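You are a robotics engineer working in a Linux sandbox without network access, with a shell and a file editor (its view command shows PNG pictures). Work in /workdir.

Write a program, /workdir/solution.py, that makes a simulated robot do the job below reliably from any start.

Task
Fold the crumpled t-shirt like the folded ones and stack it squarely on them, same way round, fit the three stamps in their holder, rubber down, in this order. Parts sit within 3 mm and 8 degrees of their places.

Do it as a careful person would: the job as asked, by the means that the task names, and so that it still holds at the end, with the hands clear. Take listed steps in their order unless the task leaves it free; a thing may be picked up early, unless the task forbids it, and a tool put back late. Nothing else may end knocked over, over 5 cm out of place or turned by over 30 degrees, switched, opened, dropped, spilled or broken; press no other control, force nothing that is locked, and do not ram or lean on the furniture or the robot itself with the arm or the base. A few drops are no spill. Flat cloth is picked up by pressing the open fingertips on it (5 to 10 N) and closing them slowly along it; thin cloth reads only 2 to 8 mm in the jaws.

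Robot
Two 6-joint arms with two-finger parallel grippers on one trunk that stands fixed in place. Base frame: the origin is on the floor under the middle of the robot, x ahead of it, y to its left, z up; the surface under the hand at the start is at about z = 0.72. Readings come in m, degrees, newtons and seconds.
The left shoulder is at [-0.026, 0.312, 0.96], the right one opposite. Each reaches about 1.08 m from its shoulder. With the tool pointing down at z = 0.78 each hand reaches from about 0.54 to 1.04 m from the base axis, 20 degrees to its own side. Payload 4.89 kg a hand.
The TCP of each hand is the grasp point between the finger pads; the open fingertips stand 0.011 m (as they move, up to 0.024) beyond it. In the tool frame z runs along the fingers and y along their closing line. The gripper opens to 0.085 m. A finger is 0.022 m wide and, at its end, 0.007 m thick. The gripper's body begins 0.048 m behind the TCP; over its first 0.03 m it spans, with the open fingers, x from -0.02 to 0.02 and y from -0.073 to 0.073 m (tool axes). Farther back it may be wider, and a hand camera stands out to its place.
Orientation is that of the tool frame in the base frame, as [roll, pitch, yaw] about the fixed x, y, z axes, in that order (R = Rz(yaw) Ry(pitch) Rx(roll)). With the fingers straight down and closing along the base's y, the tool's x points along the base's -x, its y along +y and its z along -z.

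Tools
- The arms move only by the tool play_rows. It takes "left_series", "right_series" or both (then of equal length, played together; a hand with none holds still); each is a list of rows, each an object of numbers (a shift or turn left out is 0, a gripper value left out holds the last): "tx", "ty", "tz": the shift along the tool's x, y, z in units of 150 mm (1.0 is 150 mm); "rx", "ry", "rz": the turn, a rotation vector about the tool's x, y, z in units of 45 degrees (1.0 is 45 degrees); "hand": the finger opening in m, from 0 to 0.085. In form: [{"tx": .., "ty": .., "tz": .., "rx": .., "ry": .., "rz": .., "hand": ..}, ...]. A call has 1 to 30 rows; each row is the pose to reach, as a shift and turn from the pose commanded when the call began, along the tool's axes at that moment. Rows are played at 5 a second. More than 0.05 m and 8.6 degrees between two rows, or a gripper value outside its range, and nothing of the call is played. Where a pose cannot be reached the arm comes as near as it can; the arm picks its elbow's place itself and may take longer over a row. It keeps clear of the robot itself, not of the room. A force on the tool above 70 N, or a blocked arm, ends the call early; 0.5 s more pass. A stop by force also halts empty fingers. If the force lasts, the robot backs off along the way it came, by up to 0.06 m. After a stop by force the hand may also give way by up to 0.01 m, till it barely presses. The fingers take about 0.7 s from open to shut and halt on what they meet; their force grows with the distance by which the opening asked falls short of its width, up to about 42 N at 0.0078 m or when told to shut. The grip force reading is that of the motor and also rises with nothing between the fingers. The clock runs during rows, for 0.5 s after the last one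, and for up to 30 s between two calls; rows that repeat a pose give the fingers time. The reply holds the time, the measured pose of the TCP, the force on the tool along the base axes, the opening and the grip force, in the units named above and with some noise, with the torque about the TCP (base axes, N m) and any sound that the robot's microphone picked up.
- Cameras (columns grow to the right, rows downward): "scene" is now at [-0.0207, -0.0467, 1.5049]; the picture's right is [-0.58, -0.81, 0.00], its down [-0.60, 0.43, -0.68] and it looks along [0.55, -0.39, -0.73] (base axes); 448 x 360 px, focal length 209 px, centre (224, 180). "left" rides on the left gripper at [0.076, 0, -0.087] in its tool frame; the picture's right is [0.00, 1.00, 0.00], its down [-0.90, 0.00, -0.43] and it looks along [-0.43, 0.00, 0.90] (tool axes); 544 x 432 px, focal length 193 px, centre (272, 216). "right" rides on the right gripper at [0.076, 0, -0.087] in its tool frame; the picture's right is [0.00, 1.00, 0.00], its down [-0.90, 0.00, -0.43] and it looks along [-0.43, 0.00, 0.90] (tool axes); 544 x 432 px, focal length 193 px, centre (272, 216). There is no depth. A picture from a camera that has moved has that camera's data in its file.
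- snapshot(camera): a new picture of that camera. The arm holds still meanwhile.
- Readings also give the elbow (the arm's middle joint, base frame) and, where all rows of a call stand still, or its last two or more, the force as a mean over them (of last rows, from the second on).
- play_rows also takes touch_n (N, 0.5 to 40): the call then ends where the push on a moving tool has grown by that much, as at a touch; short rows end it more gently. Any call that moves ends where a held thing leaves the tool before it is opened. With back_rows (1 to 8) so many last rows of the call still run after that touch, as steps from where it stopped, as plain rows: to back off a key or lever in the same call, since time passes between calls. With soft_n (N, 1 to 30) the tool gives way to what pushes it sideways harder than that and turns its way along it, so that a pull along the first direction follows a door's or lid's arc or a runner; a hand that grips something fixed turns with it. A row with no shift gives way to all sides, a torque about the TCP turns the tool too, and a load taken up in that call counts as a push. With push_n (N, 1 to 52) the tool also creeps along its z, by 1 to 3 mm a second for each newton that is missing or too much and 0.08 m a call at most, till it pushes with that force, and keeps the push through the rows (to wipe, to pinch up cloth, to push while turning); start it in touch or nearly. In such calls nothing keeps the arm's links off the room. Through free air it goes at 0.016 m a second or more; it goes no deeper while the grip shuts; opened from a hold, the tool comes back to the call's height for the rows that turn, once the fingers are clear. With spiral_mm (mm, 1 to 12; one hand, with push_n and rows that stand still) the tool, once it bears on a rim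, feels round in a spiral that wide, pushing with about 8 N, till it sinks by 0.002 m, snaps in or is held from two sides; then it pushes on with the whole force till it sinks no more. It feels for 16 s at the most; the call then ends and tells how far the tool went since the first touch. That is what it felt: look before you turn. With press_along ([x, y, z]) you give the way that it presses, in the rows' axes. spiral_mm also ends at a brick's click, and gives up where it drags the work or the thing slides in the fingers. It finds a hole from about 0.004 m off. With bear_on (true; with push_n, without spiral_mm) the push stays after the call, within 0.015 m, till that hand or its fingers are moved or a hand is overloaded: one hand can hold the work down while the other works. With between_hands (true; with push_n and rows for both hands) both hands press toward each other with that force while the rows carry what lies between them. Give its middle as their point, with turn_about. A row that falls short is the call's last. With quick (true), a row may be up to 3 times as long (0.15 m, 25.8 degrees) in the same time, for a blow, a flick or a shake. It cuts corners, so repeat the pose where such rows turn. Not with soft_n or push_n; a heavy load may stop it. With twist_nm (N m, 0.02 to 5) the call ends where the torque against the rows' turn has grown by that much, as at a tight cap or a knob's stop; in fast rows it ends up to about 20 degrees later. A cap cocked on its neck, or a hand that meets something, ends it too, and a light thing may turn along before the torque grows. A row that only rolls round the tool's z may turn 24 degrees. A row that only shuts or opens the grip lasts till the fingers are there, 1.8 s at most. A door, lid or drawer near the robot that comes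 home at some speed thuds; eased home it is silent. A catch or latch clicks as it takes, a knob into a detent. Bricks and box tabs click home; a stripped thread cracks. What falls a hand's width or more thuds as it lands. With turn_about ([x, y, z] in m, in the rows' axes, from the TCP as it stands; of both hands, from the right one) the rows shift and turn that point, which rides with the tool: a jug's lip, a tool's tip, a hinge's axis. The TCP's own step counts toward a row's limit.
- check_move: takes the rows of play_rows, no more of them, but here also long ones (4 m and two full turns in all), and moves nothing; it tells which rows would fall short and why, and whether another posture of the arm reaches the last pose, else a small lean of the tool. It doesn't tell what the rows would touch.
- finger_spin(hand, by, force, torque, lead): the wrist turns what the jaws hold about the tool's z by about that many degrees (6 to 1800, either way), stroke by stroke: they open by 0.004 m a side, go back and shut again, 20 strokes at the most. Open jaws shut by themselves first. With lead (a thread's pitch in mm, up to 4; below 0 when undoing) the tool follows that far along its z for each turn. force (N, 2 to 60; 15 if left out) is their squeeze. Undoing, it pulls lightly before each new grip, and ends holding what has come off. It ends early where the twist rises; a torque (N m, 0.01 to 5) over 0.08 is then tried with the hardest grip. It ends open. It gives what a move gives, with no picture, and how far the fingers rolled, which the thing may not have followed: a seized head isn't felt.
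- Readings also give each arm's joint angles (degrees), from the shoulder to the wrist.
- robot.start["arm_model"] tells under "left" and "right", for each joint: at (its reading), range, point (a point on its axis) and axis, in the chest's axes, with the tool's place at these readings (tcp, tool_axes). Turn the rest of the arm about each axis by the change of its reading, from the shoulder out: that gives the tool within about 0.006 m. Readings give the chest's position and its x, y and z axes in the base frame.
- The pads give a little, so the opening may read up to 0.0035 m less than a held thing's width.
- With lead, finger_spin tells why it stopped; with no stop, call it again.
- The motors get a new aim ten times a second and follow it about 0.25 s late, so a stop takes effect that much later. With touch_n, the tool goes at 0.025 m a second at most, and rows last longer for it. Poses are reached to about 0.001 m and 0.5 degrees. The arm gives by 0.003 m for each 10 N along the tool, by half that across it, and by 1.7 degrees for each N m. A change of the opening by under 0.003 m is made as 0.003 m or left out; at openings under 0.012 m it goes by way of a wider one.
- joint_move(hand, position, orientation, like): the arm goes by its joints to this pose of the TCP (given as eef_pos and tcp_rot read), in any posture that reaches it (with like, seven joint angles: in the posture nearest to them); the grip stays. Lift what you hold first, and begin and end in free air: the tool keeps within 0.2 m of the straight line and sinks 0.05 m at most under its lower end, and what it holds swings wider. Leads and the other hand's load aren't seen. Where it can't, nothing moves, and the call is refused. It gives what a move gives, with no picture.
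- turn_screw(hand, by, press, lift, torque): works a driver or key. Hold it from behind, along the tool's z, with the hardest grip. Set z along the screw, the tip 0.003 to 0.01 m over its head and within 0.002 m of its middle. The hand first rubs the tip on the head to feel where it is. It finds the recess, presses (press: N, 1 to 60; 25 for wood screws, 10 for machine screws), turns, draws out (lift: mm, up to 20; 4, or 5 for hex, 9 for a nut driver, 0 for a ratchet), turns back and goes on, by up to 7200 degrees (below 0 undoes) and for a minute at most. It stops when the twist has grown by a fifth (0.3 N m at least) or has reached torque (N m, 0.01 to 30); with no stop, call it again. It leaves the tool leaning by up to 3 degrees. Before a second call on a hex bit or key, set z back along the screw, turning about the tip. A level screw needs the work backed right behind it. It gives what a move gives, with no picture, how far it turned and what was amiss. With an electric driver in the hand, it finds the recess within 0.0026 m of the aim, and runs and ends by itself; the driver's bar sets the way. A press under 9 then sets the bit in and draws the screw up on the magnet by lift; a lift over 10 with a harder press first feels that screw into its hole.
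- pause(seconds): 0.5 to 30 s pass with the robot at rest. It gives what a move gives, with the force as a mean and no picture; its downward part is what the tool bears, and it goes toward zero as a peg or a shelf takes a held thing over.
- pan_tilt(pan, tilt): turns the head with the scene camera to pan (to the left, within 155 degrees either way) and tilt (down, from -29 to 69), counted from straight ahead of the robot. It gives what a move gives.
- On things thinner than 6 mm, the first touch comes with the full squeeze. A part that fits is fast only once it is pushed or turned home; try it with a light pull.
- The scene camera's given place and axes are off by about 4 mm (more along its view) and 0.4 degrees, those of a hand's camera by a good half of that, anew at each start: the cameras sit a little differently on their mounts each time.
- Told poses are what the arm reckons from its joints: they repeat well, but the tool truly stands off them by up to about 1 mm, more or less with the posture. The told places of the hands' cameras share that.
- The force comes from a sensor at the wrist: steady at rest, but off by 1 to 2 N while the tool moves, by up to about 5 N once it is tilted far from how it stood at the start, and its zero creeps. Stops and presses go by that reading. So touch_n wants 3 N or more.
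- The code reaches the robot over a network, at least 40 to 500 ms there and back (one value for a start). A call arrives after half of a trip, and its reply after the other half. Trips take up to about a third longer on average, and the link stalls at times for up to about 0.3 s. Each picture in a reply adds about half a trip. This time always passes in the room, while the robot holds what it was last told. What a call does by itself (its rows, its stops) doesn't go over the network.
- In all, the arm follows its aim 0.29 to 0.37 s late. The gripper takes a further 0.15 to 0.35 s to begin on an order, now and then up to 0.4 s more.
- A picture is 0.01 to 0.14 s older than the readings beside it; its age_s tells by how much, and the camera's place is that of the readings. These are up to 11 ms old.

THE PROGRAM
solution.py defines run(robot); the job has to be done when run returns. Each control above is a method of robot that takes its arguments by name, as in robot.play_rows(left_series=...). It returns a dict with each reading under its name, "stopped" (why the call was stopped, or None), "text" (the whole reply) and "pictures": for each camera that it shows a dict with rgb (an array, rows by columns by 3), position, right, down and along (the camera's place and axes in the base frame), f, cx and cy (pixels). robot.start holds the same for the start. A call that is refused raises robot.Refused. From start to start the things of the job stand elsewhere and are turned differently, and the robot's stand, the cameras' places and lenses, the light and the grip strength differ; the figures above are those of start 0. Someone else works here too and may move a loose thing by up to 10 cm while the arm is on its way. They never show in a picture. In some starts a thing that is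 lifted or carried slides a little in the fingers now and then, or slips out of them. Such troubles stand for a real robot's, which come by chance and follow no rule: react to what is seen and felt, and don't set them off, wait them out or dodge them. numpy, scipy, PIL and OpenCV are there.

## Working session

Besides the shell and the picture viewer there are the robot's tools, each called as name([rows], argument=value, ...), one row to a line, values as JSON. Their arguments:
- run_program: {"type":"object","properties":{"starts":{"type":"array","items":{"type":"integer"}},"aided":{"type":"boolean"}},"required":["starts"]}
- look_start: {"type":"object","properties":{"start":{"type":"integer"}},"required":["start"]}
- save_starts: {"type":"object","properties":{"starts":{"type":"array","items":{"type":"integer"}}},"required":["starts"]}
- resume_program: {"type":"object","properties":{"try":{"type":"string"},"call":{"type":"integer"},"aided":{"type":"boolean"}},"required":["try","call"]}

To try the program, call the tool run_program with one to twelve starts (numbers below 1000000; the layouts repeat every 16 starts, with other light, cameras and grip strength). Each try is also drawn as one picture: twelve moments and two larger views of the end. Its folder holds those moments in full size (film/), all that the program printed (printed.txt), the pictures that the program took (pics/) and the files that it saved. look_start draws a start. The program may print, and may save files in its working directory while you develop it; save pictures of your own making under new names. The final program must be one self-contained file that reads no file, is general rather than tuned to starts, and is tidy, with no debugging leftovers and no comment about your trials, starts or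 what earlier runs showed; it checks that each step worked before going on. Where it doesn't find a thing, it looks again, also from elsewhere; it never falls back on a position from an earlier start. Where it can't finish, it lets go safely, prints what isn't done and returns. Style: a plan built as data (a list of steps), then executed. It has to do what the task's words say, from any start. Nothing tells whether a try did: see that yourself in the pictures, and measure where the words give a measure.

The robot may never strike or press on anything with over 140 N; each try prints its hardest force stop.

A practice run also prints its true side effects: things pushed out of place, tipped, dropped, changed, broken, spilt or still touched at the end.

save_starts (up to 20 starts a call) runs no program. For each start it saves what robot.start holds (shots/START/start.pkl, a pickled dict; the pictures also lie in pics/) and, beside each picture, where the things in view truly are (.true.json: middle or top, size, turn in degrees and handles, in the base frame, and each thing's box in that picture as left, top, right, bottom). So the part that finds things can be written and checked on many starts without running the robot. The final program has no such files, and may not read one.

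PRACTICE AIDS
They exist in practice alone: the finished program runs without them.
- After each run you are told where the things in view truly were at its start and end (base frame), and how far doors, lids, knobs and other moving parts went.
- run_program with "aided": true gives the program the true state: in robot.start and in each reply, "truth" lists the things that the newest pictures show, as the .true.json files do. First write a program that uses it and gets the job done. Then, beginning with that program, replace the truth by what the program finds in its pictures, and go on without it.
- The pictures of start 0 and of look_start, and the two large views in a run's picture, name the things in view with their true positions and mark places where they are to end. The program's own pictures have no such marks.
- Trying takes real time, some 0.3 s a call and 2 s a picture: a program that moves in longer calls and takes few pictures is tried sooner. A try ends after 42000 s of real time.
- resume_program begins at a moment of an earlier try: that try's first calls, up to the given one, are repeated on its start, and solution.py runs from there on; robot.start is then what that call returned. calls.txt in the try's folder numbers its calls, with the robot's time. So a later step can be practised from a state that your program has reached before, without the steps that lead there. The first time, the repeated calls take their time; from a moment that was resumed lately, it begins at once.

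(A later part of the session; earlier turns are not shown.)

```bash
cd /workdir; cat src/e_ways.py src/f_worker.py
```

```text
# ---------------------------------------------------------------- finding room for the arms
# A track is a row of poses of the closed fingertips, and begins where they take hold. Choices of
# tracks come as an array (choice, track, pose, 6). A way gives each track a hand and its TCP poses.
# A margin is the distance by which something keeps within its limits.

PARKED = {hand: pose((0.02, 0.77 * SIDE[hand]), 1.2, 60 * SIDE[hand]) for hand in HANDS}
DODGES = np.vstack([lean * heading(np.arange(0, 360, 90)) for lean in (16, 32)])
PINCH_LEAN = 12
AMPLE, ENOUGH, BARELY, HARDLY = 0.06, -0.003, -0.008, -0.015
BERTH, TRAVEL_BERTH = 0.013, 0.04
RISES = ((0.93, ()), (1.07, ()), (0.93, HANDS[:1]), (0.93, HANDS[1:]), (0.93, HANDS), (1.23, ()))
BETWEEN = 4

Way = namedtuple("Way", "poses margin")


def tracks_at(tracks, places):
    """Tracks given in a thing's own frame, for each of its places."""
    tracks, places = np.asarray(tracks), np.reshape(places, (-1, 1, 1, 3))
    return pose(placed(tracks[..., :2], places), tracks[..., 2], tracks[..., 3] + places[..., 2],
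                turned(tracks[..., 4:], places[..., 2]))


def chained(*parts):
    """Tracks put together from their parts; a part with one choice goes with all choices of the others."""
    parts = [np.array(part, ndmin=4) for part in parts]
    count = max(len(part) for part in parts)
    return np.concatenate([np.broadcast_to(part, (count, *part.shape[1:])) for part in parts], 2)


def soft_least(*margins):
    margins = np.clip(np.broadcast_arrays(*margins, AMPLE), -1, 1)
    return -0.012 * np.log(np.exp(-margins / 0.012).sum(0))


def filled(hand, poses, pivots=None):
    """The poses with others in between, on arcs round the pivots or else round the arm's foot."""
    facing = 0.0 if pivots is None else 90 * SIDE[hand]
    pivots = np.broadcast_to(ARM_FOOT[hand] if pivots is None else pivots, poses[:, :2].shape)
    out = poses[:, :2] - pivots
    columns = [*pivots.T, norm(out), wrap(bearing(out) - facing) + facing, *poses[:, 2:].T]
    steps = np.arange((len(poses) - 1) * BETWEEN + 1) / BETWEEN
    x, y, radius, angle, *rest = (np.interp(steps, np.arange(len(poses)), column) for column in columns)
    return np.column_stack([np.stack([x, y], -1) + radius[:, None] * heading(angle), *rest])


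def arm_margin(room, hand, p, berth=BERTH):
    """The arm's margin to its limits, to the trunk and, beyond the berth, to tall things."""
    stretch, links = posture(hand, p).stretch, arm_links(hand, p)
    margins = [STRETCH_LIMIT + 0.01 - stretch, stretch - STRETCH_LEAST, 0.002 * (ROLL_LIMIT - abs(roll(hand, p))),
               clear_of_itself(links)]
    if room:
        spots = np.moveaxis(np.linspace(links[..., :7, 0, :], links[..., :7, 1, :], 7), 0, -3)
        gaps = np.hypot(room.tall_distance_at(spots[..., :2]), np.maximum(spots[..., 2] - TALL_Z, 0)) - LINK_RADII[:7]
        margins.append(gaps.min((-1, -2)) - berth)
    return np.min(margins, 0)


def both_margin(room, poses, berth=BERTH):
    poses = {**PARKED, **poses}
    apart = arms_apart(poses["left"], poses["right"])
    return np.minimum(apart, np.minimum(*(arm_margin(room, hand, poses[hand], berth) for hand in HANDS)))


def finely(poses):
    """The poses on the straight steps through each hand's row of poses."""
    return {hand: np.linspace(p[:-1], p[1:], 5, axis=1).reshape(-1, 6) for hand, p in poses.items()}


def closing_way(p):
    """The way in which the outer finger closes at a pinch; the fingers lean a little that way."""
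    line = heading(p[..., 3] + 90)
    return line * np.sign(np.round(dot(line, p[..., 4:]), 3))


def with_approach(poses):
    """The poses of a track, after that from which its pinch begins."""
    first = poses[..., :1, :]
    return np.concatenate([first + pose(-0.02 * closing_way(first), 0.02), poses], -2)


def margin_along(room, poses):
    return both_margin(room, finely({hand: with_approach(p) for hand, p in poses.items()})).min()


def hand_poses(room, hand, tracks, role, flip, dodge, pinch_too=vec(0)):
    """One hand's TCP poses for one track of each choice, and their margins; a dodge is added to its lean."""
    tips = tracks[:, role]
    poses = tips.copy()
    if dodge is not None:
        sideways = heading(tips[:, 0, 3])
        poses[:, 0, 4:] += sideways * np.clip(0.7 * dot(sideways, dodge), -PINCH_LEAN, PINCH_LEAN) * pinch_too[:, None]
        poses[:, 1:, 4:] += dodge
    for _ in range(2):
        poses[..., :3] = tips[..., :3] - fingertip(0) * pointing(poses)
        if dodge is not None:
            poses[:, 1:] = within_reach(hand, poses[:, 1:])
    poses[..., 3] += flip
    if tracks.shape[1] == 2:
        across = wrap(bearing(SIDE[hand] * (tips - tracks[:, 1 - role])) - 90)
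        poses[..., 3] = np.unwrap(poses[..., 3] - across, period=360) + across
        poses[..., 3] -= 360 * np.round(roll(hand, poses).mean(-1, keepdims=True) / 360)
    else:
        poses[..., 3] -= 360 * np.round(roll(hand, poses) / 360)
    awkward = 0.0004 * norm(poses[..., 4:] - tips[..., 4:]).max(-1) + 0.00003 * abs(roll(hand, poses)).max(-1)
    awkward += 0.0001 * abs(np.diff(poses[..., 3])).sum(-1)
    return poses, np.minimum(arm_margin(room, hand, with_approach(poses)).min(-1), AMPLE - awkward)


def dodging_poses(room, hand, tracks, role, flip, wanted):
    """The same, with the hand leaning out of the way where room is tight; at the pinch it leans sideways only."""
    poses, margins = hand_poses(room, hand, tracks, role, flip, vec(0, 0))
    tight = np.flatnonzero((-0.08 < margins) & (margins < wanted))
    at_pinch = arm_margin(room, hand, with_approach(poses[tight, :1])).min(-1) < wanted - 0.005
    outwards = tracks[tight, role, -1, :2] - tracks[tight, role - 1, -1, :2]
    for dodge in DODGES if len(tight) else ():
        leaning, gains = hand_poses(room, hand, tracks[tight], role, flip, dodge, at_pinch)
        if tracks.shape[1] == 2:
            gains = np.minimum(gains, norm(outwards) - 0.11 - 0.0042 * unit(outwards) @ dodge)
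        better = gains > margins[tight] + 0.005
        poses[tight[better]], margins[tight[better]] = leaning[better], np.minimum(gains[better], wanted + 0.004)
    return poses, margins


def ways_for(room, tracks, wanted, may_lean=True):
    """All choices of tracks, for each way of sharing them out to the hands and of turning these."""
    for order in itertools.permutations(HANDS, tracks.shape[1]):
        variants = [[dodging_poses(room, hand, tracks, role, flip, wanted) if may_lean else
                     hand_poses(room, hand, tracks, role, flip, None) for flip in (0, 180)]
                    for role, hand in enumerate(order)]
        for chosen in itertools.product(*variants):
            poses, margins = dict(zip(order, (p for p, _ in chosen))), [margin for _, margin in chosen]
            hopeful, apart = np.min(margins, 0) > -0.04, np.full(len(tracks), -0.2)
            both = {**PARKED, **{hand: p[hopeful] for hand, p in poses.items()}}
            apart[hopeful] = arms_apart(both["left"], both["right"]).min(-1)
            yield Way(poses, soft_least(*margins, apart))


def margins_of(room, tracks):
    """The best margin that each choice of tracks has."""
    return np.max([way.margin for way in ways_for(room, tracks, 0.022)], 0)


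def best_way(room, tracks, merits=AMPLE, may_lean=True):
    """The best way through one of the choices, filled in; merits are other margins of the choices."""
    ways = list(ways_for(room, np.asarray(tracks), 0.01, may_lean))
    scores = soft_least([way.margin for way in ways], merits)
    best = (-np.inf, None)
    for index in np.argsort(-scores, axis=None)[:25]:
        variant, choice = np.unravel_index(index, scores.shape)
        poses = {hand: p[choice] for hand, p in ways[variant].poses.items()}
        pivots = sum(poses.values())[:, :2] / 2 if len(poses) == 2 else None
        poses = {hand: filled(hand, p, pivots) for hand, p in poses.items()}
        if may_lean:
            poses = {hand: np.vstack([p[:1], within_reach(hand, p[1:])]) for hand, p in poses.items()}
        margin = margin_along(room, poses)
        best = max(best, (soft_least(margin, scores[variant, choice]), Way(poses, margin)), key=lambda pair: pair[0])
    way = best[1]
    if may_lean and -0.03 < way.margin < ENOUGH:
        poses = {hand: np.vstack([way.poses[hand][0], p[1:]]) for hand, p in eased(room, way.poses, 6)[0].items()}
        way = max(way, Way(poses, margin_along(room, poses)), key=lambda way: way.margin)
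    return way


def hand_clearance(hand, p):
    """How far a leaning hand keeps above the pile or, when it is lower than that, above its own fingertips."""
    lowest = (arm_links(hand, p)[..., :5, :, 2].min(-1) - LINK_RADII[:5]).min(-1)
    return lowest - np.minimum(p[..., 2] + fingertip(0) * pointing(p)[..., 2], PILE_Z + 0.02) + 0.01


def pivoted(p, turns):
    """The poses p turned about the fingertips: round the vertical, sideways and along the closing line."""
    change = pose((0, 0), 0, turns[..., 0], turned(turns[..., 1:], p[..., 3]))
    change[..., :3] = fingertip(0) * (pointing(p) - pointing(p + change))
    return p + change


def eased(room, poses, swing):
    """The hands' poses, pivoted as far as it takes to have room and no farther, and what these are worth."""
    chance, count, shape = np.random.default_rng(0), len(next(iter(poses.values()))), (50, 1, len(poses), 3)
    turns, limits = np.zeros(3), np.array([(10, PINCH_LEAN, 0)] + [(45, 80, 60)] * (count - 1))[:, None]
    for size in np.geomspace(swing, 1, 16):
        steps = size * chance.standard_normal(shape) * (chance.random(shape) < 0.4)
        tried = np.clip(turns + np.vstack([0 * steps[:1], steps]), -limits, limits)
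        both = {hand: pivoted(p, tried[..., k, :]) for k, (hand, p) in enumerate(poses.items())}
        margins = np.min([both_margin(room, both), *(hand_clearance(hand, p) for hand, p in both.items())], 0)
        worth = np.minimum(margins, 0.012) - 0.004 * np.sum((tried / np.maximum(limits, 1)) ** 2, (-1, -2))
        turns = tried[worth.argmax(0), np.arange(count)]
    return {hand: pivoted(p, turns[:, k]) for k, (hand, p) in enumerate(poses.items())}, worth.max(0)


def leaning_poses(room, tracks):
    """The best poses along two tracks, with hands that may lean far; the second step bows out round the shoulders."""
    ways = [eased(room, {hand: p[0] for hand, p in way.poses.items()}, 30) for way in ways_for(room, tracks, 0, False)]
    poses, _ = max(ways, key=lambda way: way[1].min() + way[1][0] + way[1][-1])
    pivots = sum(poses.values())[:, :2] / 2
    bow = 0.08 * np.sin(np.pi * np.clip(np.arange((len(pivots) - 1) * BETWEEN + 1) / BETWEEN - 1, 0, 1))
    return {hand: filled(hand, p, pivots) + np.outer(bow, pose((1, 0), 0)) for hand, p in poses.items()}


def above(hand, p, height, slant):
    """The pose p taken up to this height, on a slant towards the arm's foot."""
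    rise, inwards = max(0, height - p[2]), ARM_FOOT[hand] - p[:2]
    return within_reach(hand, p + pose(np.clip(norm(inwards) - 0.38, 0, slant * rise) * unit(inwards), rise))


def shortfall(room, poses, leeway):
    """By how much a route lacks the leeway; near its ends it need not have more room than these have."""
    poses = finely(poses)
    margins = both_margin(room, poses, TRAVEL_BERTH)
    wanted = [margins[end] + 0.2 * np.min([norm(p[:, :3] - p[end, :3]) + (norm(p[-1] - p[0]) < 1) for p in poses.values()], 0)
              for end in (0, -1)]
    return np.max(np.minimum(leeway, np.minimum(*wanted)) - margins)


def route(room, here, goals, leeway):
    """Rows of poses for both hands through free air: the plainest route that has room."""
    best = (np.inf, None)
    for plainest in range(3):
        for height, slanting in RISES if room else RISES[-1:]:
            up, over = ({hand: above(hand, p, height, 3 * (hand in slanting)) for hand, p in ends.items()}
                        for ends in (here, goals))
            detours = ([[]],
                       [[{**up, hand: over[hand]}] for hand in HANDS],
                       [[{**up, hand: PARKED[hand]}, {**over, hand: PARKED[hand]}] for hand in HANDS] + [[PARKED]])
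            for detour in detours[plainest]:
                stations = [here, up, *detour, over, goals]
                poses = {hand: filled(hand, np.array([station[hand] for station in stations])) for hand in HANDS}
                poses = {hand: np.vstack([within_reach(hand, p[:-1]), p[-1:]]) for hand, p in poses.items()}
                best = min(best, (shortfall(room, poses, leeway), poses), key=lambda pair: pair[0])
                if best[0] < 0.006:
                    return poses
    leaning = {hand: np.vstack([here[hand], p[1:-1], goals[hand]]) for hand, p in eased(room, best[1], 10)[0].items()}
    return leaning if shortfall(room, leaning, leeway) < best[0] else best[1]


def legs_of(poses, speed, first=0, last=-1, gaps={}):
    """The legs through filled poses, from one of the original poses to a later one."""
    stations = range(0, len(next(iter(poses.values()))), BETWEEN)
    return [Leg({hand: p[i + 1] for hand, p in poses.items()}, speed, gaps) for i in range(stations[first], stations[last])]


# ---------------------------------------------------------------- looking and handling

CAMERA_BACK = 0.076
FULL_GAP = 0.016
PINCH_PUSH = 6
VANTAGES = [(0.40, 0.80, 1.28), (0.62, 0.72, 1.22), (0.62, 0.25, 1.25), (0.42, 0.22, 1.28),
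            (0.30, 0.90, 1.25), (0.50, 0.50, 1.32), (0.75, 0.45, 1.15)]


class Worker(Arms):
    """The two arms, and what is known of the room and the things in it."""

    def __init__(self, robot):
        super().__init__(robot)
        self.vantages, self.overviews = itertools.cycle(VANTAGES), {"left": [], "right": [], "scene": []}
        self.room = self.pile = self.holder = self.flat_places = None
        self.shirt_near = self.shirt_angle = self.heart_end = self.cloth = None
        self.stamps_near, self.combed, self.uses = {}, set(), Counter()
        self.way, self.leeway, self.setbacks = None, 0.015, 0

    def move(self, *legs):
        """Plays the legs; if they end early, the arms are given more room from then on."""
        reply = self.play(*legs)
        if cut_short(reply):
            self.leeway += 0.0 if "left the tool" in reply["text"] else 0.01
            raise Setback(f"a move ended early ({reply['stopped'] or 'out of reach'})")

    def travel(self, goals, gaps={}):
        """Takes hands through free air to these poses; a hand that has none is parked."""
        poses = route(self.room, {hand: self.pose(hand) for hand in HANDS}, {**PARKED, **goals}, self.leeway)
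        self.move(*legs_of(poses, BRISK, 0, 1), *legs_of(poses, FAST, 1, -2, gaps), *legs_of(poses, BRISK, -2, -1, gaps))

    def view(self, hand, middle, z, half, cell):
        return View(self.snapshot(hand), Grid(middle - half, middle + half, cell), z, self.gap(hand))

    def look(self, middle, height, z=TABLE_Z, half=0.42, cell=0.002, turn=0):
        """A view of the place from the hand that gets over it best."""
        choices = []
        for hand, lean in itertools.product(HANDS, range(0, 60, 5)):
            outwards = unit(middle - ARM_FOOT[hand])
            p = pose(middle, z, bearing(outwards) / 2 + turn, outwards * lean)
            p[:3] -= height * pointing(p)
            choices.append((min(both_margin(self.room, {hand: p}), 0.03) - 0.0003 * lean, hand, p))
        _, hand, p = max(choices, key=lambda choice: choice[0])
        self.travel({hand: p}, {hand: OPEN})
        return self.view(hand, middle, z, half, cell)

    def look_closely(self, middle, z, half, cell, yaw=90.0):
        """Two views from straight above and from opposite sides, so that the camera's errors cancel."""
        choices = []
        for hand, turn in itertools.product(HANDS, range(-75, 91, 15)):
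            yaws = yaw + turn + vec(0, 180)
            poses = pose(middle + CAMERA_BACK * heading(yaws), z + 0.115, yaws)
            poses[:, 3] -= 360 * np.round(roll(hand, poses) / 360)
            choices.append((min(both_margin(self.room, {hand: poses}).min(), 0.03) - 0.0003 * abs(turn), hand, poses))
        _, hand, poses = max(choices, key=lambda choice: choice[0])
        for p in sorted(poses, key=lambda p: abs(p[3] - self.pose(hand)[3])):
            self.travel({hand: p}, {hand: OPEN})
            yield self.view(hand, middle, z, half, cell)

    def pinch(self, way, span=0.04):
        """Presses the open fingertips on the cloth's edge and closes them along it, the inner one resting."""
        todo = {hand: poses[0] for hand, poses in way.poses.items()}
        inwards = {hand: pose(closing_way(p), 0) for hand, p in todo.items()}
        for attempt in range(3):
            down = {hand: raised(p, 0.003 + fingertip(span) - fingertip(0)) + inwards[hand] * (0.008 * attempt - span / 2)
                    for hand, p in todo.items()}
            if attempt == 0:
                over = [{hand: within_reach(hand, raised(p, by)) for hand, p in down.items()} for by in (0.05, 0.035, 0.02)]
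                self.travel(max(over, key=lambda poses: min(both_margin(self.room, poses), 0)), dict.fromkeys(todo, span))
                self.move(Leg(down, 0.1))
                self.check_cloth_unmoved(next(iter(todo)))
                self.way, self.cloth, self.heart_end = way, None, None
            else:
                self.move(grip_leg(todo, span), Leg({hand: raised(p, 0.02) for hand, p in down.items()}, GENTLE),
                          Leg(down, 0.1))
            rest = {hand: self.aim(hand) for hand in todo}
            closing = [Leg({hand: p + inwards[hand] * span / 2 * share for hand, p in rest.items()}, span / 1.1,
                           dict.fromkeys(todo, span * (1 - share))) for share in (1 / 3, 2 / 3, 1)]
            self.play(*[grip_leg(todo, span)] * 3, *closing, grip_leg(todo, 0.0), push_n=PINCH_PUSH)
            if max(map(self.gap, todo)) > FULL_GAP:
                self.move(grip_leg(todo, 0.0))
            if max(map(self.gap, todo)) > FULL_GAP:
                raise Setback("the fingers met something hard")
            todo = {hand: p for hand, p in todo.items() if self.gap(hand) < EMPTY_GAP}
            if not todo:
                return
        raise Setback("the fingers caught no cloth")

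    def check_cloth_unmoved(self, hand):
        cloth, view = self.cloth, self.view(hand, self.pose(hand)[:2], self.cloth.view.z, 0.09, 0.003)
        depth, unprinted = (cloth.grid.read(cloth.grid.depth(mask), view.grid.points)
                            for mask in (cloth.mask, ~cloth.mask | cloth.view.blue()))
        gone = view.seen & (depth > 0.012) & (unprinted > 0.045) & (view.red_blue > -0.1)
        come = view.blue() & (depth < -0.03) & (from_pile(self, view.grid.points) > 0.04)
        if view.grid.area(gone | come) > 0.001 * (1 + 2 * self.setbacks):
            raise Setback("the shirt no longer lies as it was seen")

    def carry(self, *legs):
        """Moves what the hands hold, and makes sure that they still do."""
        self.move(*legs)
        if not all(map(self.holds, self.way.poses)):
            raise Setback("it slipped out of the fingers")

    def release(self, by=0.026, sweep=0.0):
        """Opens the fingers, sweeps on to comb down what they held, and draws them back along themselves."""
        poses, self.way = self.way.poses, None
        for length in np.linspace(sweep, 0, 4):
            swept = {hand: self.aim(hand) + pose(length * unit(p[-1, :2] - p[-2, :2]), 0) for hand, p in poses.items()}
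            if both_margin(self.room, swept) > ENOUGH:
                break
        back = {hand: p - np.append(0.04 * pointing(p), np.zeros(3)) for hand, p in swept.items()}
        exits, _ = eased(self.room, {hand: np.array([swept[hand], p, raised(p, 0.05)]) for hand, p in back.items()}, 12)
        back, up = ({hand: p[k] for hand, p in exits.items()} for k in (1, 2))
        self.move(Leg({}, gaps={hand: min(self.gap(hand) + by, OPEN) for hand in poses}), Leg(swept, 0.08),
                  Leg(back, 0.12), Leg(up if both_margin(self.room, up) > ENOUGH else back, BRISK))

    def let_go(self):
        """Sets down whatever is still held: at the end of its way if that is near, else back where it lay."""
        self.cloth = None
        if not self.way:
            return
        poses = self.way.poses
        off = sum(norm(p[:, :3] - self.pose(hand)[:3]) for hand, p in poses.items()) / len(poses)
        if off[-1] > 0.04 and any(map(self.holds, poses)):
            self.shirt_near = np.mean([p[0, :2] for p in poses.values()], 0)
            with contextlib.suppress(Setback):
                self.play(*[Leg({hand: raised(p[i], 0.006) for hand, p in poses.items()}, GENTLE)
                            for i in range(off.argmin(), -1, -1)])
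        with contextlib.suppress(Setback):
            self.release(0.02)
```

```bash
cd /workdir; cat src/g_find.py src/h_spread.py
```

```text
# ---------------------------------------------------------------- steps: looking round

def overviews(camera, pictures, balance):
    gap = OPEN if camera in HANDS else None
    return [View({**picture, "balance": balance}, ROOM_GRID, TABLE_Z, gap) for picture in pictures]


def survey(work):
    """Maps the tables from several places, and tells the pile from the crumpled shirt."""
    for x, y, z in itertools.islice(work.vantages, 4):
        work.travel({hand: pose((x, y * SIDE[hand]), z) for hand in HANDS}, dict.fromkeys(HANDS, OPEN))
        for hand in HANDS:
            work.overviews[hand].append(work.snapshot(hand))
        if not work.overviews["scene"]:
            work.call("pan_tilt", pan=0, tilt=55)
            work.overviews["scene"].append(work.snapshot("scene"))
    views = []
    for camera, pictures in work.overviews.items():
        work.balances[camera] = colour_balance(overviews(camera, pictures, 0))
        views += overviews(camera, pictures, work.balances[camera])
    work.room = room = Room(views)
    if len(room.shirts) < 2:
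        raise Setback("the pile and the crumpled shirt are not both in view")
    for pile in room.shirts[:4]:
        with contextlib.suppress(Setback):
            work.pile = find_pile(work, room.middle(pile))
            heap = next(piece for piece in room.shirts if piece is not pile)
            work.shirt_near = room.middle(heap)
            room.settle(pile, heap)
            work.flat_places = places_to_fold(room, work.pile)
            return
    raise Setback("none of the shirts in view is folded")


def find_pile(work, near):
    """The place of the pile's top shirt."""
    for height in (0.33, 0.42):
        cloth = Cloth(work.look(near, height, PILE_Z - 0.004, 0.26, 0.0015))
        fit, near = cloth.packet(), cloth.middle
        if cloth.whole:
            break
    if not fit or fit.share < 0.85 or not 0.031 < cloth.area < 0.045:
        raise Setback("the pile is not in view")
    return fit.place


def from_packet(place, points):
    """How far points lie outside the edges of a folded shirt at this place."""
    return np.max(abs(unplaced(points, place) - PACKET_MIDDLE) - vec(PACKET_LENGTH, PACKET_WIDTH) / 2, -1)


def from_pile(work, points):
    return from_packet(work.pile, points)


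def find_shirt(work):
    """The shirt as it lies on the table now, or None if it shows nowhere beside the pile."""
    if work.cloth:
        return work.cloth
    elsewhere = [vec(0.55, y) for y in (0.0, 0.5, -0.5, 0.95, -0.95)]
    for near in [work.shirt_near] + sorted(elsewhere, key=lambda spot: norm(spot - work.shirt_near)):
        with contextlib.suppress(Setback):
            for height, turn in ((0.53, 0), (0.53, 0), (0.6, 70)):
                view = work.look(near, height, TABLE_Z + 0.008, turn=turn)
                points = view.grid.points
                work.cloth = Cloth(view, (from_pile(work, points) < 0.035) | (work.room.clearance(points) < -0.12))
                work.shirt_near = near = work.cloth.middle
                if work.cloth.whole and norm(near - points.mean((0, 1))) < 0.15:
                    break
        if work.cloth:
            return work.cloth


def find_holder(work):
    """Measures the holder's place and tells which way round it stands."""
    room = work.room
    round_pile = placed(PACKET_MIDDLE + 0.25 * heading(np.arange(0, 360, 90)), work.pile)
    for near in [room.middle(piece) for piece in room.holders[:3]] + list(round_pile):
        with contextlib.suppress(Setback):
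            rough = holder_in(work.look(near, 0.28, RIM_Z, 0.25), near)
            views = work.look_closely(rough[:2], RIM_Z, 0.14, 0.0007, rough[2])
            work.holder = agreed_place([pockets_matched(view, holder_in(view, rough[:2])) for view in views], 360)
            return
    raise Setback("the holder is not in view")


def agreed_place(places, symmetry):
    first, second = places
    turn = wrap(second[2] - first[2], symmetry)
    if norm(second[:2] - first[:2]) > 0.014 or abs(turn) > 10:
        raise Setback("two views disagree")
    return vec(*(first[:2] + second[:2]) / 2, first[2] + turn / 2)


def find_stamp(work, stamp):
    """The stamp's place, and the close views of it."""
    offsets = [vec(-0.05, 0)] + [radius * heading(angle) for radius in (0.17, 0.33) for angle in range(210, -150, -60)]
    for spot in [*work.stamps_near.get(stamp.name, ()), *placed(offsets, (*work.holder[:2], work.pile[2]))]:
        with contextlib.suppress(Setback):
            overview = work.look(spot, 0.25, TABLE_Z + STAMP_HEIGHT, 0.33, 0.0012)
            seen = {each.name: marks for each in STAMPS if (marks := marks_in(overview, each))}
            work.stamps_near.update(seen)
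            for mark in sorted(seen.get(stamp.name, ()), key=lambda mark: norm(mark - spot))[:2]:
                with contextlib.suppress(Setback):
                    views = list(work.look_closely(mark, TABLE_Z + STAMP_HEIGHT, 0.085, 0.0005))
                    return agreed_place([stamp_in(view, stamp, mark) for view in views], stamp.symmetry), views
    raise Setback(f"the {stamp.name} stamp is not in view")


# ---------------------------------------------------------------- steps: spreading the shirt out

PINCH_DEPTH = 0.03
DROP, USUAL_SLACK = 0.31, 0.08
MIRRORS = np.array([(1, 1), (1, -1)])

Hold = namedtuple("Hold", "corner inwards length")
HEM_HOLD = Hold(vec(-SHIRT_LENGTH, 0.125), vec(1, 0), 0.41)
SLACK_HOLD = Hold(vec(-SHIRT_LENGTH, 0.1), vec(1, 0), 0.41)
SHOULDER_HOLD = Hold(vec(-0.041, 0.122), vec(-0.92, -0.39), 0.37)


def pinch_pose(edge, inwards, depth=PINCH_DEPTH, z=TABLE_Z):
    """Where the fingertips meet when they take an edge; they lean a little towards the cloth."""
    return pose(edge + depth * inwards, z + 0.002, bearing(inwards) - 90, 3 * inwards)


def lay_track(end, yaw, along, length, lean=30, rest=0.014, drag=0.04, z=TABLE_Z):
    """Lays hanging cloth of this length down by drawing it along; its leading face comes to lie below."""
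    behind = vec(length + drag, length + drag - 0.02, (length + drag + 0.05) / 2, 0.07, 0)
    heights = vec(length + 0.04, length - 0.01, length / 2 + 0.02, 0.05, rest)
    return pose(end - behind[:, None] * along, z + heights, yaw, np.outer(vec(0, 0, 0.35, 0.7, 1), -lean * along))


def lay_down(work, poses, first, sweep=0.0):
    """Follows a way that ends with a lay track, and lets go."""
    work.carry(*legs_of(poses, BRISK, first, -5))
    work.shirt_near = np.mean([p[::BETWEEN][[-4, -1], :2] for p in poses.values()], (0, 1))
    work.move(*legs_of(poses, 0.3, -5, -2), *legs_of(poses, GENTLE, -2))
    work.release(sweep=sweep)


def lifted_ends(starts):
    """Tracks from pinches at the two ends of a drawn-out shirt up, and apart till it is taut."""
    line = unit(starts[::-1, :2] - starts[:, :2])
    lifts = pose(starts[:, :2] + 0.015 * line, TABLE_Z + DROP + 0.08, bearing(line) - 90)
    return np.stack([starts, lifts, lifts - pose(USUAL_SLACK / 2 * line, 0)], 1)


def draw_out(work, cloth, starts, span=0.04):
    """Lifts the shirt by the first of these pinches that is in reach, and draws it out, the print's heart to the left."""
    length = 0.49
    places, clear = work.room.places(mirrored([(0.06, 0.04), (-length, 0.11)]), 1200)
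    next_holds = [lifted_ends(np.array([pinch_pose(vec(0, 0), vec(-1, 0)), pinch_pose(vec(-length, y), vec(1, 0))]))
                  for y in (0.07, -0.07)]
    fitness = soft_least(clear + 0.02, *(margins_of(work.room, tracks_at(hold, places)) for hold in next_holds))
    lay = lay_track(vec(0, 0), 90, vec(1, 0), length, lean=20, drag=0.0)
    lay[0, 2] += 0.05
    for start in starts:
        by_leaf = cloth.print and (start[:2] - cloth.print.middle) @ turned(cloth.print.collarwards, -90) > 0.1
        foot_distances = [norm(places[:, :2] - foot) + 9 * (norm(start[:2] - foot) > 1.0) for foot in ARM_FOOT.values()]
        upright = 0.2 * (1.15 - np.min(foot_distances, 0))
        merits = soft_least(fitness, upright, (-0.07 if by_leaf else 0.07) * heading(places[:, 2])[:, 1])
        good = np.argsort(-merits)[:150]
        first = [[start, pose(start[:2], lay[0, 2], start[3])]]
        way = best_way(work.room, chained(first, tracks_at([lay], places[good])), merits[good])
        if way.margin > ENOUGH:
            work.pinch(way, span)
            lay_down(work, way.poses, 0)
            work.uses.clear()
            return True
    return False


def by_tip(work, cloth):
    """Draws the shirt out by a cuff, or else by whatever stands out."""
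    cuff, tips = cloth.find(CUFF), cloth.tips()[:6]
    if cuff.share > 0.92:
        tips = np.vstack([cloth.nearest(cuff.at((-0.108, 0.236))), tips])
    tips = [tip for tip in tips if work.room.clearance(tip) > -0.03][work.uses[by_tip] // 3:]
    return draw_out(work, cloth, [pinch_pose(tip, unit(cloth.inwards(tip) + unit(cloth.middle - tip)), 0.035) for tip in tips])


def onward_margins(work, places, face_up):
    """The margins for taking a shirt, laid down broadside at these places, by its hem to where it is folded."""
    hem = tracks_at([[pinch_pose(vec(-0.33, y), vec(1, 0))] for y in (0.125, -0.125)], places)
    flat_place = work.flat_places[0][0]
    lay = tracks_at(flat_tracks(HEM_HOLD, face_up), flat_place)
    turn = abs(wrap(places[:, 2] + 180 * face_up - flat_place[2]))
    return soft_least(margins_of(work.room, chained(hem, lay[:, :, -1:])) + 0.01, 0.0006 * (90 - turn))


def broadside_way(work, cloth, ends):
    """The best way from pinches at the two ends up, apart and down; the first end is taken for the heart's."""
    first = lifted_ends(np.array([pinch_pose(end, unit(cloth.inwards(end) + unit(far - end)))
                                  for end, far in (ends, ends[::-1])]))
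    half = norm(first[0, -1, :2] - first[1, -1, :2]) / 2
    places, clear = work.room.places(mirrored([(0.03, half + 0.01), (-0.17, 0.19), (-0.34, 0.14)]), 1500)
    lays = [lay_track(vec(0, y), -90 - 90 * np.sign(y), vec(1, 0), DROP, 0, 0.012, 0.01) for y in (half, -half)]
    choices, merits = [], []
    for face_up in (True, False):
        fitness = soft_least(clear + 0.02, onward_margins(work, places, face_up))
        good = np.argsort(-fitness)[:120]
        choices.append(chained(first if face_up else first[::-1], tracks_at(lays, places[good])))
        merits.append(fitness[good])
    return best_way(work.room, np.vstack(choices), np.concatenate(merits))


def by_ends(work, cloth):
    """Pulls a drawn-out shirt taut between its ends, and lays it down broadside."""
    ends = cloth.ends()
    if norm(ends[0] - ends[1]) < 0.38 or cloth.area > 0.7 * SHIRT_AREA:
        return False
    ways = (broadside_way(work, cloth, pair) for pair in (ends, ends[::-1]))
    way = next((way for way in ways if way.margin > ENOUGH), None)
    if not way:
        return False
    work.pinch(way)
    work.carry(*legs_of(way.poses, BRISK, 0, 1))
    wider = pull_taut(work) - 0.015 - USUAL_SLACK
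    outwards = {hand: unit(way.poses[hand][:, :2] - way.poses[other(hand)][:, :2]) for hand in HANDS}
    lay_down(work, {hand: p + pose(outwards[hand] * wider / 2, 0) for hand, p in way.poses.items()}, 2)
    work.heart_end = min(way.poses.values(), key=lambda p: norm(p[0, :2] - ends[0]))[-1, :2]
    return True


def pull_taut(work):
    """Draws the hands apart till the cloth between them pulls, and tells how far that was."""
    here = {hand: work.pose(hand) for hand in HANDS}
    apart = {hand: p + pose(0.09 * unit(p[:2] - here[other(hand)][:2]), 0) for hand, p in here.items()}
    work.play(Leg(apart, 0.05), touch_n=3)
    return sum(norm(work.pose(hand)[:2] - p[:2]) for hand, p in here.items())


def flat_tracks(hold, face_up):
    """Tracks, in the shirt's own frame, that lay it on its face from a hold at two corners."""
    along = vec(-np.sign(hold.inwards[0]), 0)
    return [lay_track((corner + PINCH_DEPTH * inwards) * (1, -1 if face_up else 1),
                      bearing(inwards) - 90 + 180 * face_up, along, hold.length, 10, 0.011)
            for corner, inwards in zip(hold.corner * MIRRORS, hold.inwards * MIRRORS)]


def lay_flat(work, cloth, hold, corners, angle):
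    """Lifts the shirt by two corners of one end, and lays it down where it can be folded."""
    if cloth.print or hold is not HEM_HOLD or work.heart_end is None:
        face_up = bool(cloth.print) and cloth.print.collarwards @ heading(angle) > 0
    else:
        face_up = (work.heart_end - corners.mean(0)) @ heading(angle + 90) > 0
    onwards, firsts = np.sign(hold.inwards[0]) * heading(angle), []
    for corner, inwards in zip(corners, turned(hold.inwards * MIRRORS, angle)):
        start = pinch_pose(cloth.edge(corner, inwards, 0.015), inwards)
        firsts.append([start, pose(start[:2] + 0.08 * onwards, TABLE_Z + hold.length + 0.06, start[3])])
    places, fitness = work.flat_places
    way = best_way(work.room, chained(firsts, tracks_at(flat_tracks(hold, face_up), places)), fitness)
    if way.margin < BARELY:
        return False
    work.pinch(way)
    work.combed.clear()
    lay_down(work, way.poses, 0, 0.045 * face_up)
    return True


def by_edge(work, cloth, shape, hold):
    fit = cloth.find(shape)
    found = fit.share > 0.93 and cloth.area > 0.45 * SHIRT_AREA
    return found and lay_flat(work, cloth, hold, fit.at(hold.corner * MIRRORS), fit.place[2])


def by_hem(work, cloth):
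    return by_edge(work, cloth, HEM, HEM_HOLD)


def by_shoulders(work, cloth):
    return by_edge(work, cloth, SHOULDERS, SHOULDER_HOLD)


def by_corner(work, cloth):
    """Takes a shirt that lies in a triangle by the slack edge at its narrow tip, which is the hem."""
    edge = cloth.slack_edge()
    if not edge or cloth.area < 0.5 * SHIRT_AREA:
        return False
    tip, along = edge
    angle = bearing(along) + 90 * np.sign((cloth.middle - tip) @ turned(along, 90))
    corners = tip + 0.13 * along + turned(vec(0, SLACK_HOLD.corner[1]) * MIRRORS, angle)
    return lay_flat(work, cloth, SLACK_HOLD, corners, angle)


def off_pile(work):
    """Draws a shirt that lies on the pile back onto the table."""
    work.cloth = stack_seen(work)
    ends = [pinch_pose(placed(vec(x, 0), work.pile), way * heading(work.pile[2]), 0.045, PILE_Z)
            for x, way in ((-0.012, -1), (-PACKET_LENGTH, 1))]
    if not draw_out(work, work.cloth, np.roll(ends, work.setbacks, 0), 0.06):
        raise Setback("the shirt is out of reach")


def back_of(cloth):
    """The fit of a shirt that lies spread out on its face, or None."""
    fit = not cloth.print and cloth.area > 0.8 * SHIRT_AREA and cloth.find(BODY)
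    return fit if fit and fit.share > 0.95 else None


def rolled_sides(cloth, place):
    """The sides on which the shoulder is rolled under."""
    depths = cloth.grid.read(cloth.grid.depth(cloth.mask | cloth.ignored), placed(vec(-0.058, 0.155) * MIRRORS, place))
    return vec(1, -1)[depths < -0.018]


def by_sleeve(work, cloth):
    """Draws a sleeve out from under the body, where its cuff shows."""
    fit = back_of(cloth)
    for side in rolled_sides(cloth, fit.place) if fit else ():
        outline = unplaced(cloth.outline, fit.place)
        out = np.where(abs(outline[:, 0] + 0.17) < 0.09, side * outline[:, 1], 0)
        start = pinch_pose(outline[out > out.max() - 0.004].mean(0), vec(0, -side), 0.018)
        track = [start, raised(start, 0.012), pose((-0.125, 0.215 * side), TABLE_Z + 0.012, start[3])]
        way = best_way(work.room, tracks_at([track], fit.place))
        if out.max() > 0.162 and way.margin > ENOUGH:
            work.pinch(way)
            work.move(*legs_of(way.poses, 0.1))
            work.release()
            return True
    return False


def doubled_sides(cloth, place):
    """The sides on which the sleeve lies doubled back on top: short, with a sharp corner at the shoulder."""
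    x, y = unplaced(cloth.outline, place).T

    def reach(side, level_x):
        return (side * y * (abs(x - level_x) < 0.028)).max()

    return [side for side in (1, -1) if reach(side, -0.06) > reach(side, -0.176) + 0.015 and (side * y).max() < 0.205]


def by_combing(work, cloth):
    """Combs a sleeve that lies doubled back outwards with shut fingers."""
    fit = back_of(cloth)
    for side in doubled_sides(cloth, fit.place) if fit else ():
        ends = np.array([(-0.08, 0.085), (-0.12, 0.25)]) * (1, side)
        outwards = unit(ends[1] - ends[0])
        way = best_way(work.room, tracks_at([pose(ends, TABLE_Z + 0.007, bearing(outwards) - 90, 15 * outwards)], fit.place))
        if way.margin > ENOUGH and side not in work.combed and from_pile(work, placed(ends[1], fit.place)) > 0.015:
            (hand, poses), = way.poses.items()
            work.combed.add(side)
            work.travel({hand: raised(poses[0], 0.04)}, {hand: 0.0})
            work.cloth = None
            work.move(Leg({hand: poses[0]}, 0.1), *legs_of(way.poses, 0.15), Leg({hand: raised(poses[-1], 0.04)}, GENTLE))
            return True
    return False


def is_smooth(cloth, fit):
    creased = cloth.creased(fit.place, vec(-0.39, -0.1), vec(-0.06, 0.1))
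    sleeves_out = not len(rolled_sides(cloth, fit.place)) and not doubled_sides(cloth, fit.place)
    return fit.bend() < 0.02 and creased < 0.065 and sleeves_out


HOLDS = {by_sleeve: 2, by_combing: 5, by_hem: 3, by_shoulders: 1, by_corner: 2, by_ends: 2, by_tip: 8}
SMOOTHING = (by_sleeve, by_combing, by_hem)


def take_hold(work, cloth, holds):
    """Moves the shirt by the first of these holds that it offers, and that has not been tried too often."""
    for hold in holds:
        work.uses[hold] += 1
        if work.uses[hold] <= HOLDS[hold] and hold(work, cloth):
            return True
        work.uses[hold] -= 1
    return False


def spread_shirt(work):
    """Takes the best hold that the shirt offers, again and again, till it lies flat on its face within reach."""
    for _ in range(20):
        cloth = find_shirt(work)
        if not cloth:
            off_pile(work)
            continue
        fit = back_of(cloth)
        margin = folding_margins(work.room, fit.place, unplaced(cloth.outline, fit.place)) if fit else -np.inf
        if margin < HARDLY:
            if not take_hold(work, cloth, HOLDS):
                raise Setback("the shirt offers no hold within reach")
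        elif margin > BARELY and is_smooth(cloth, fit) or not take_hold(work, cloth, SMOOTHING):
            work.shirt_angle = fit.place[2]
            work.uses.clear()
            return
    raise Setback("the shirt will not lie flat")
```

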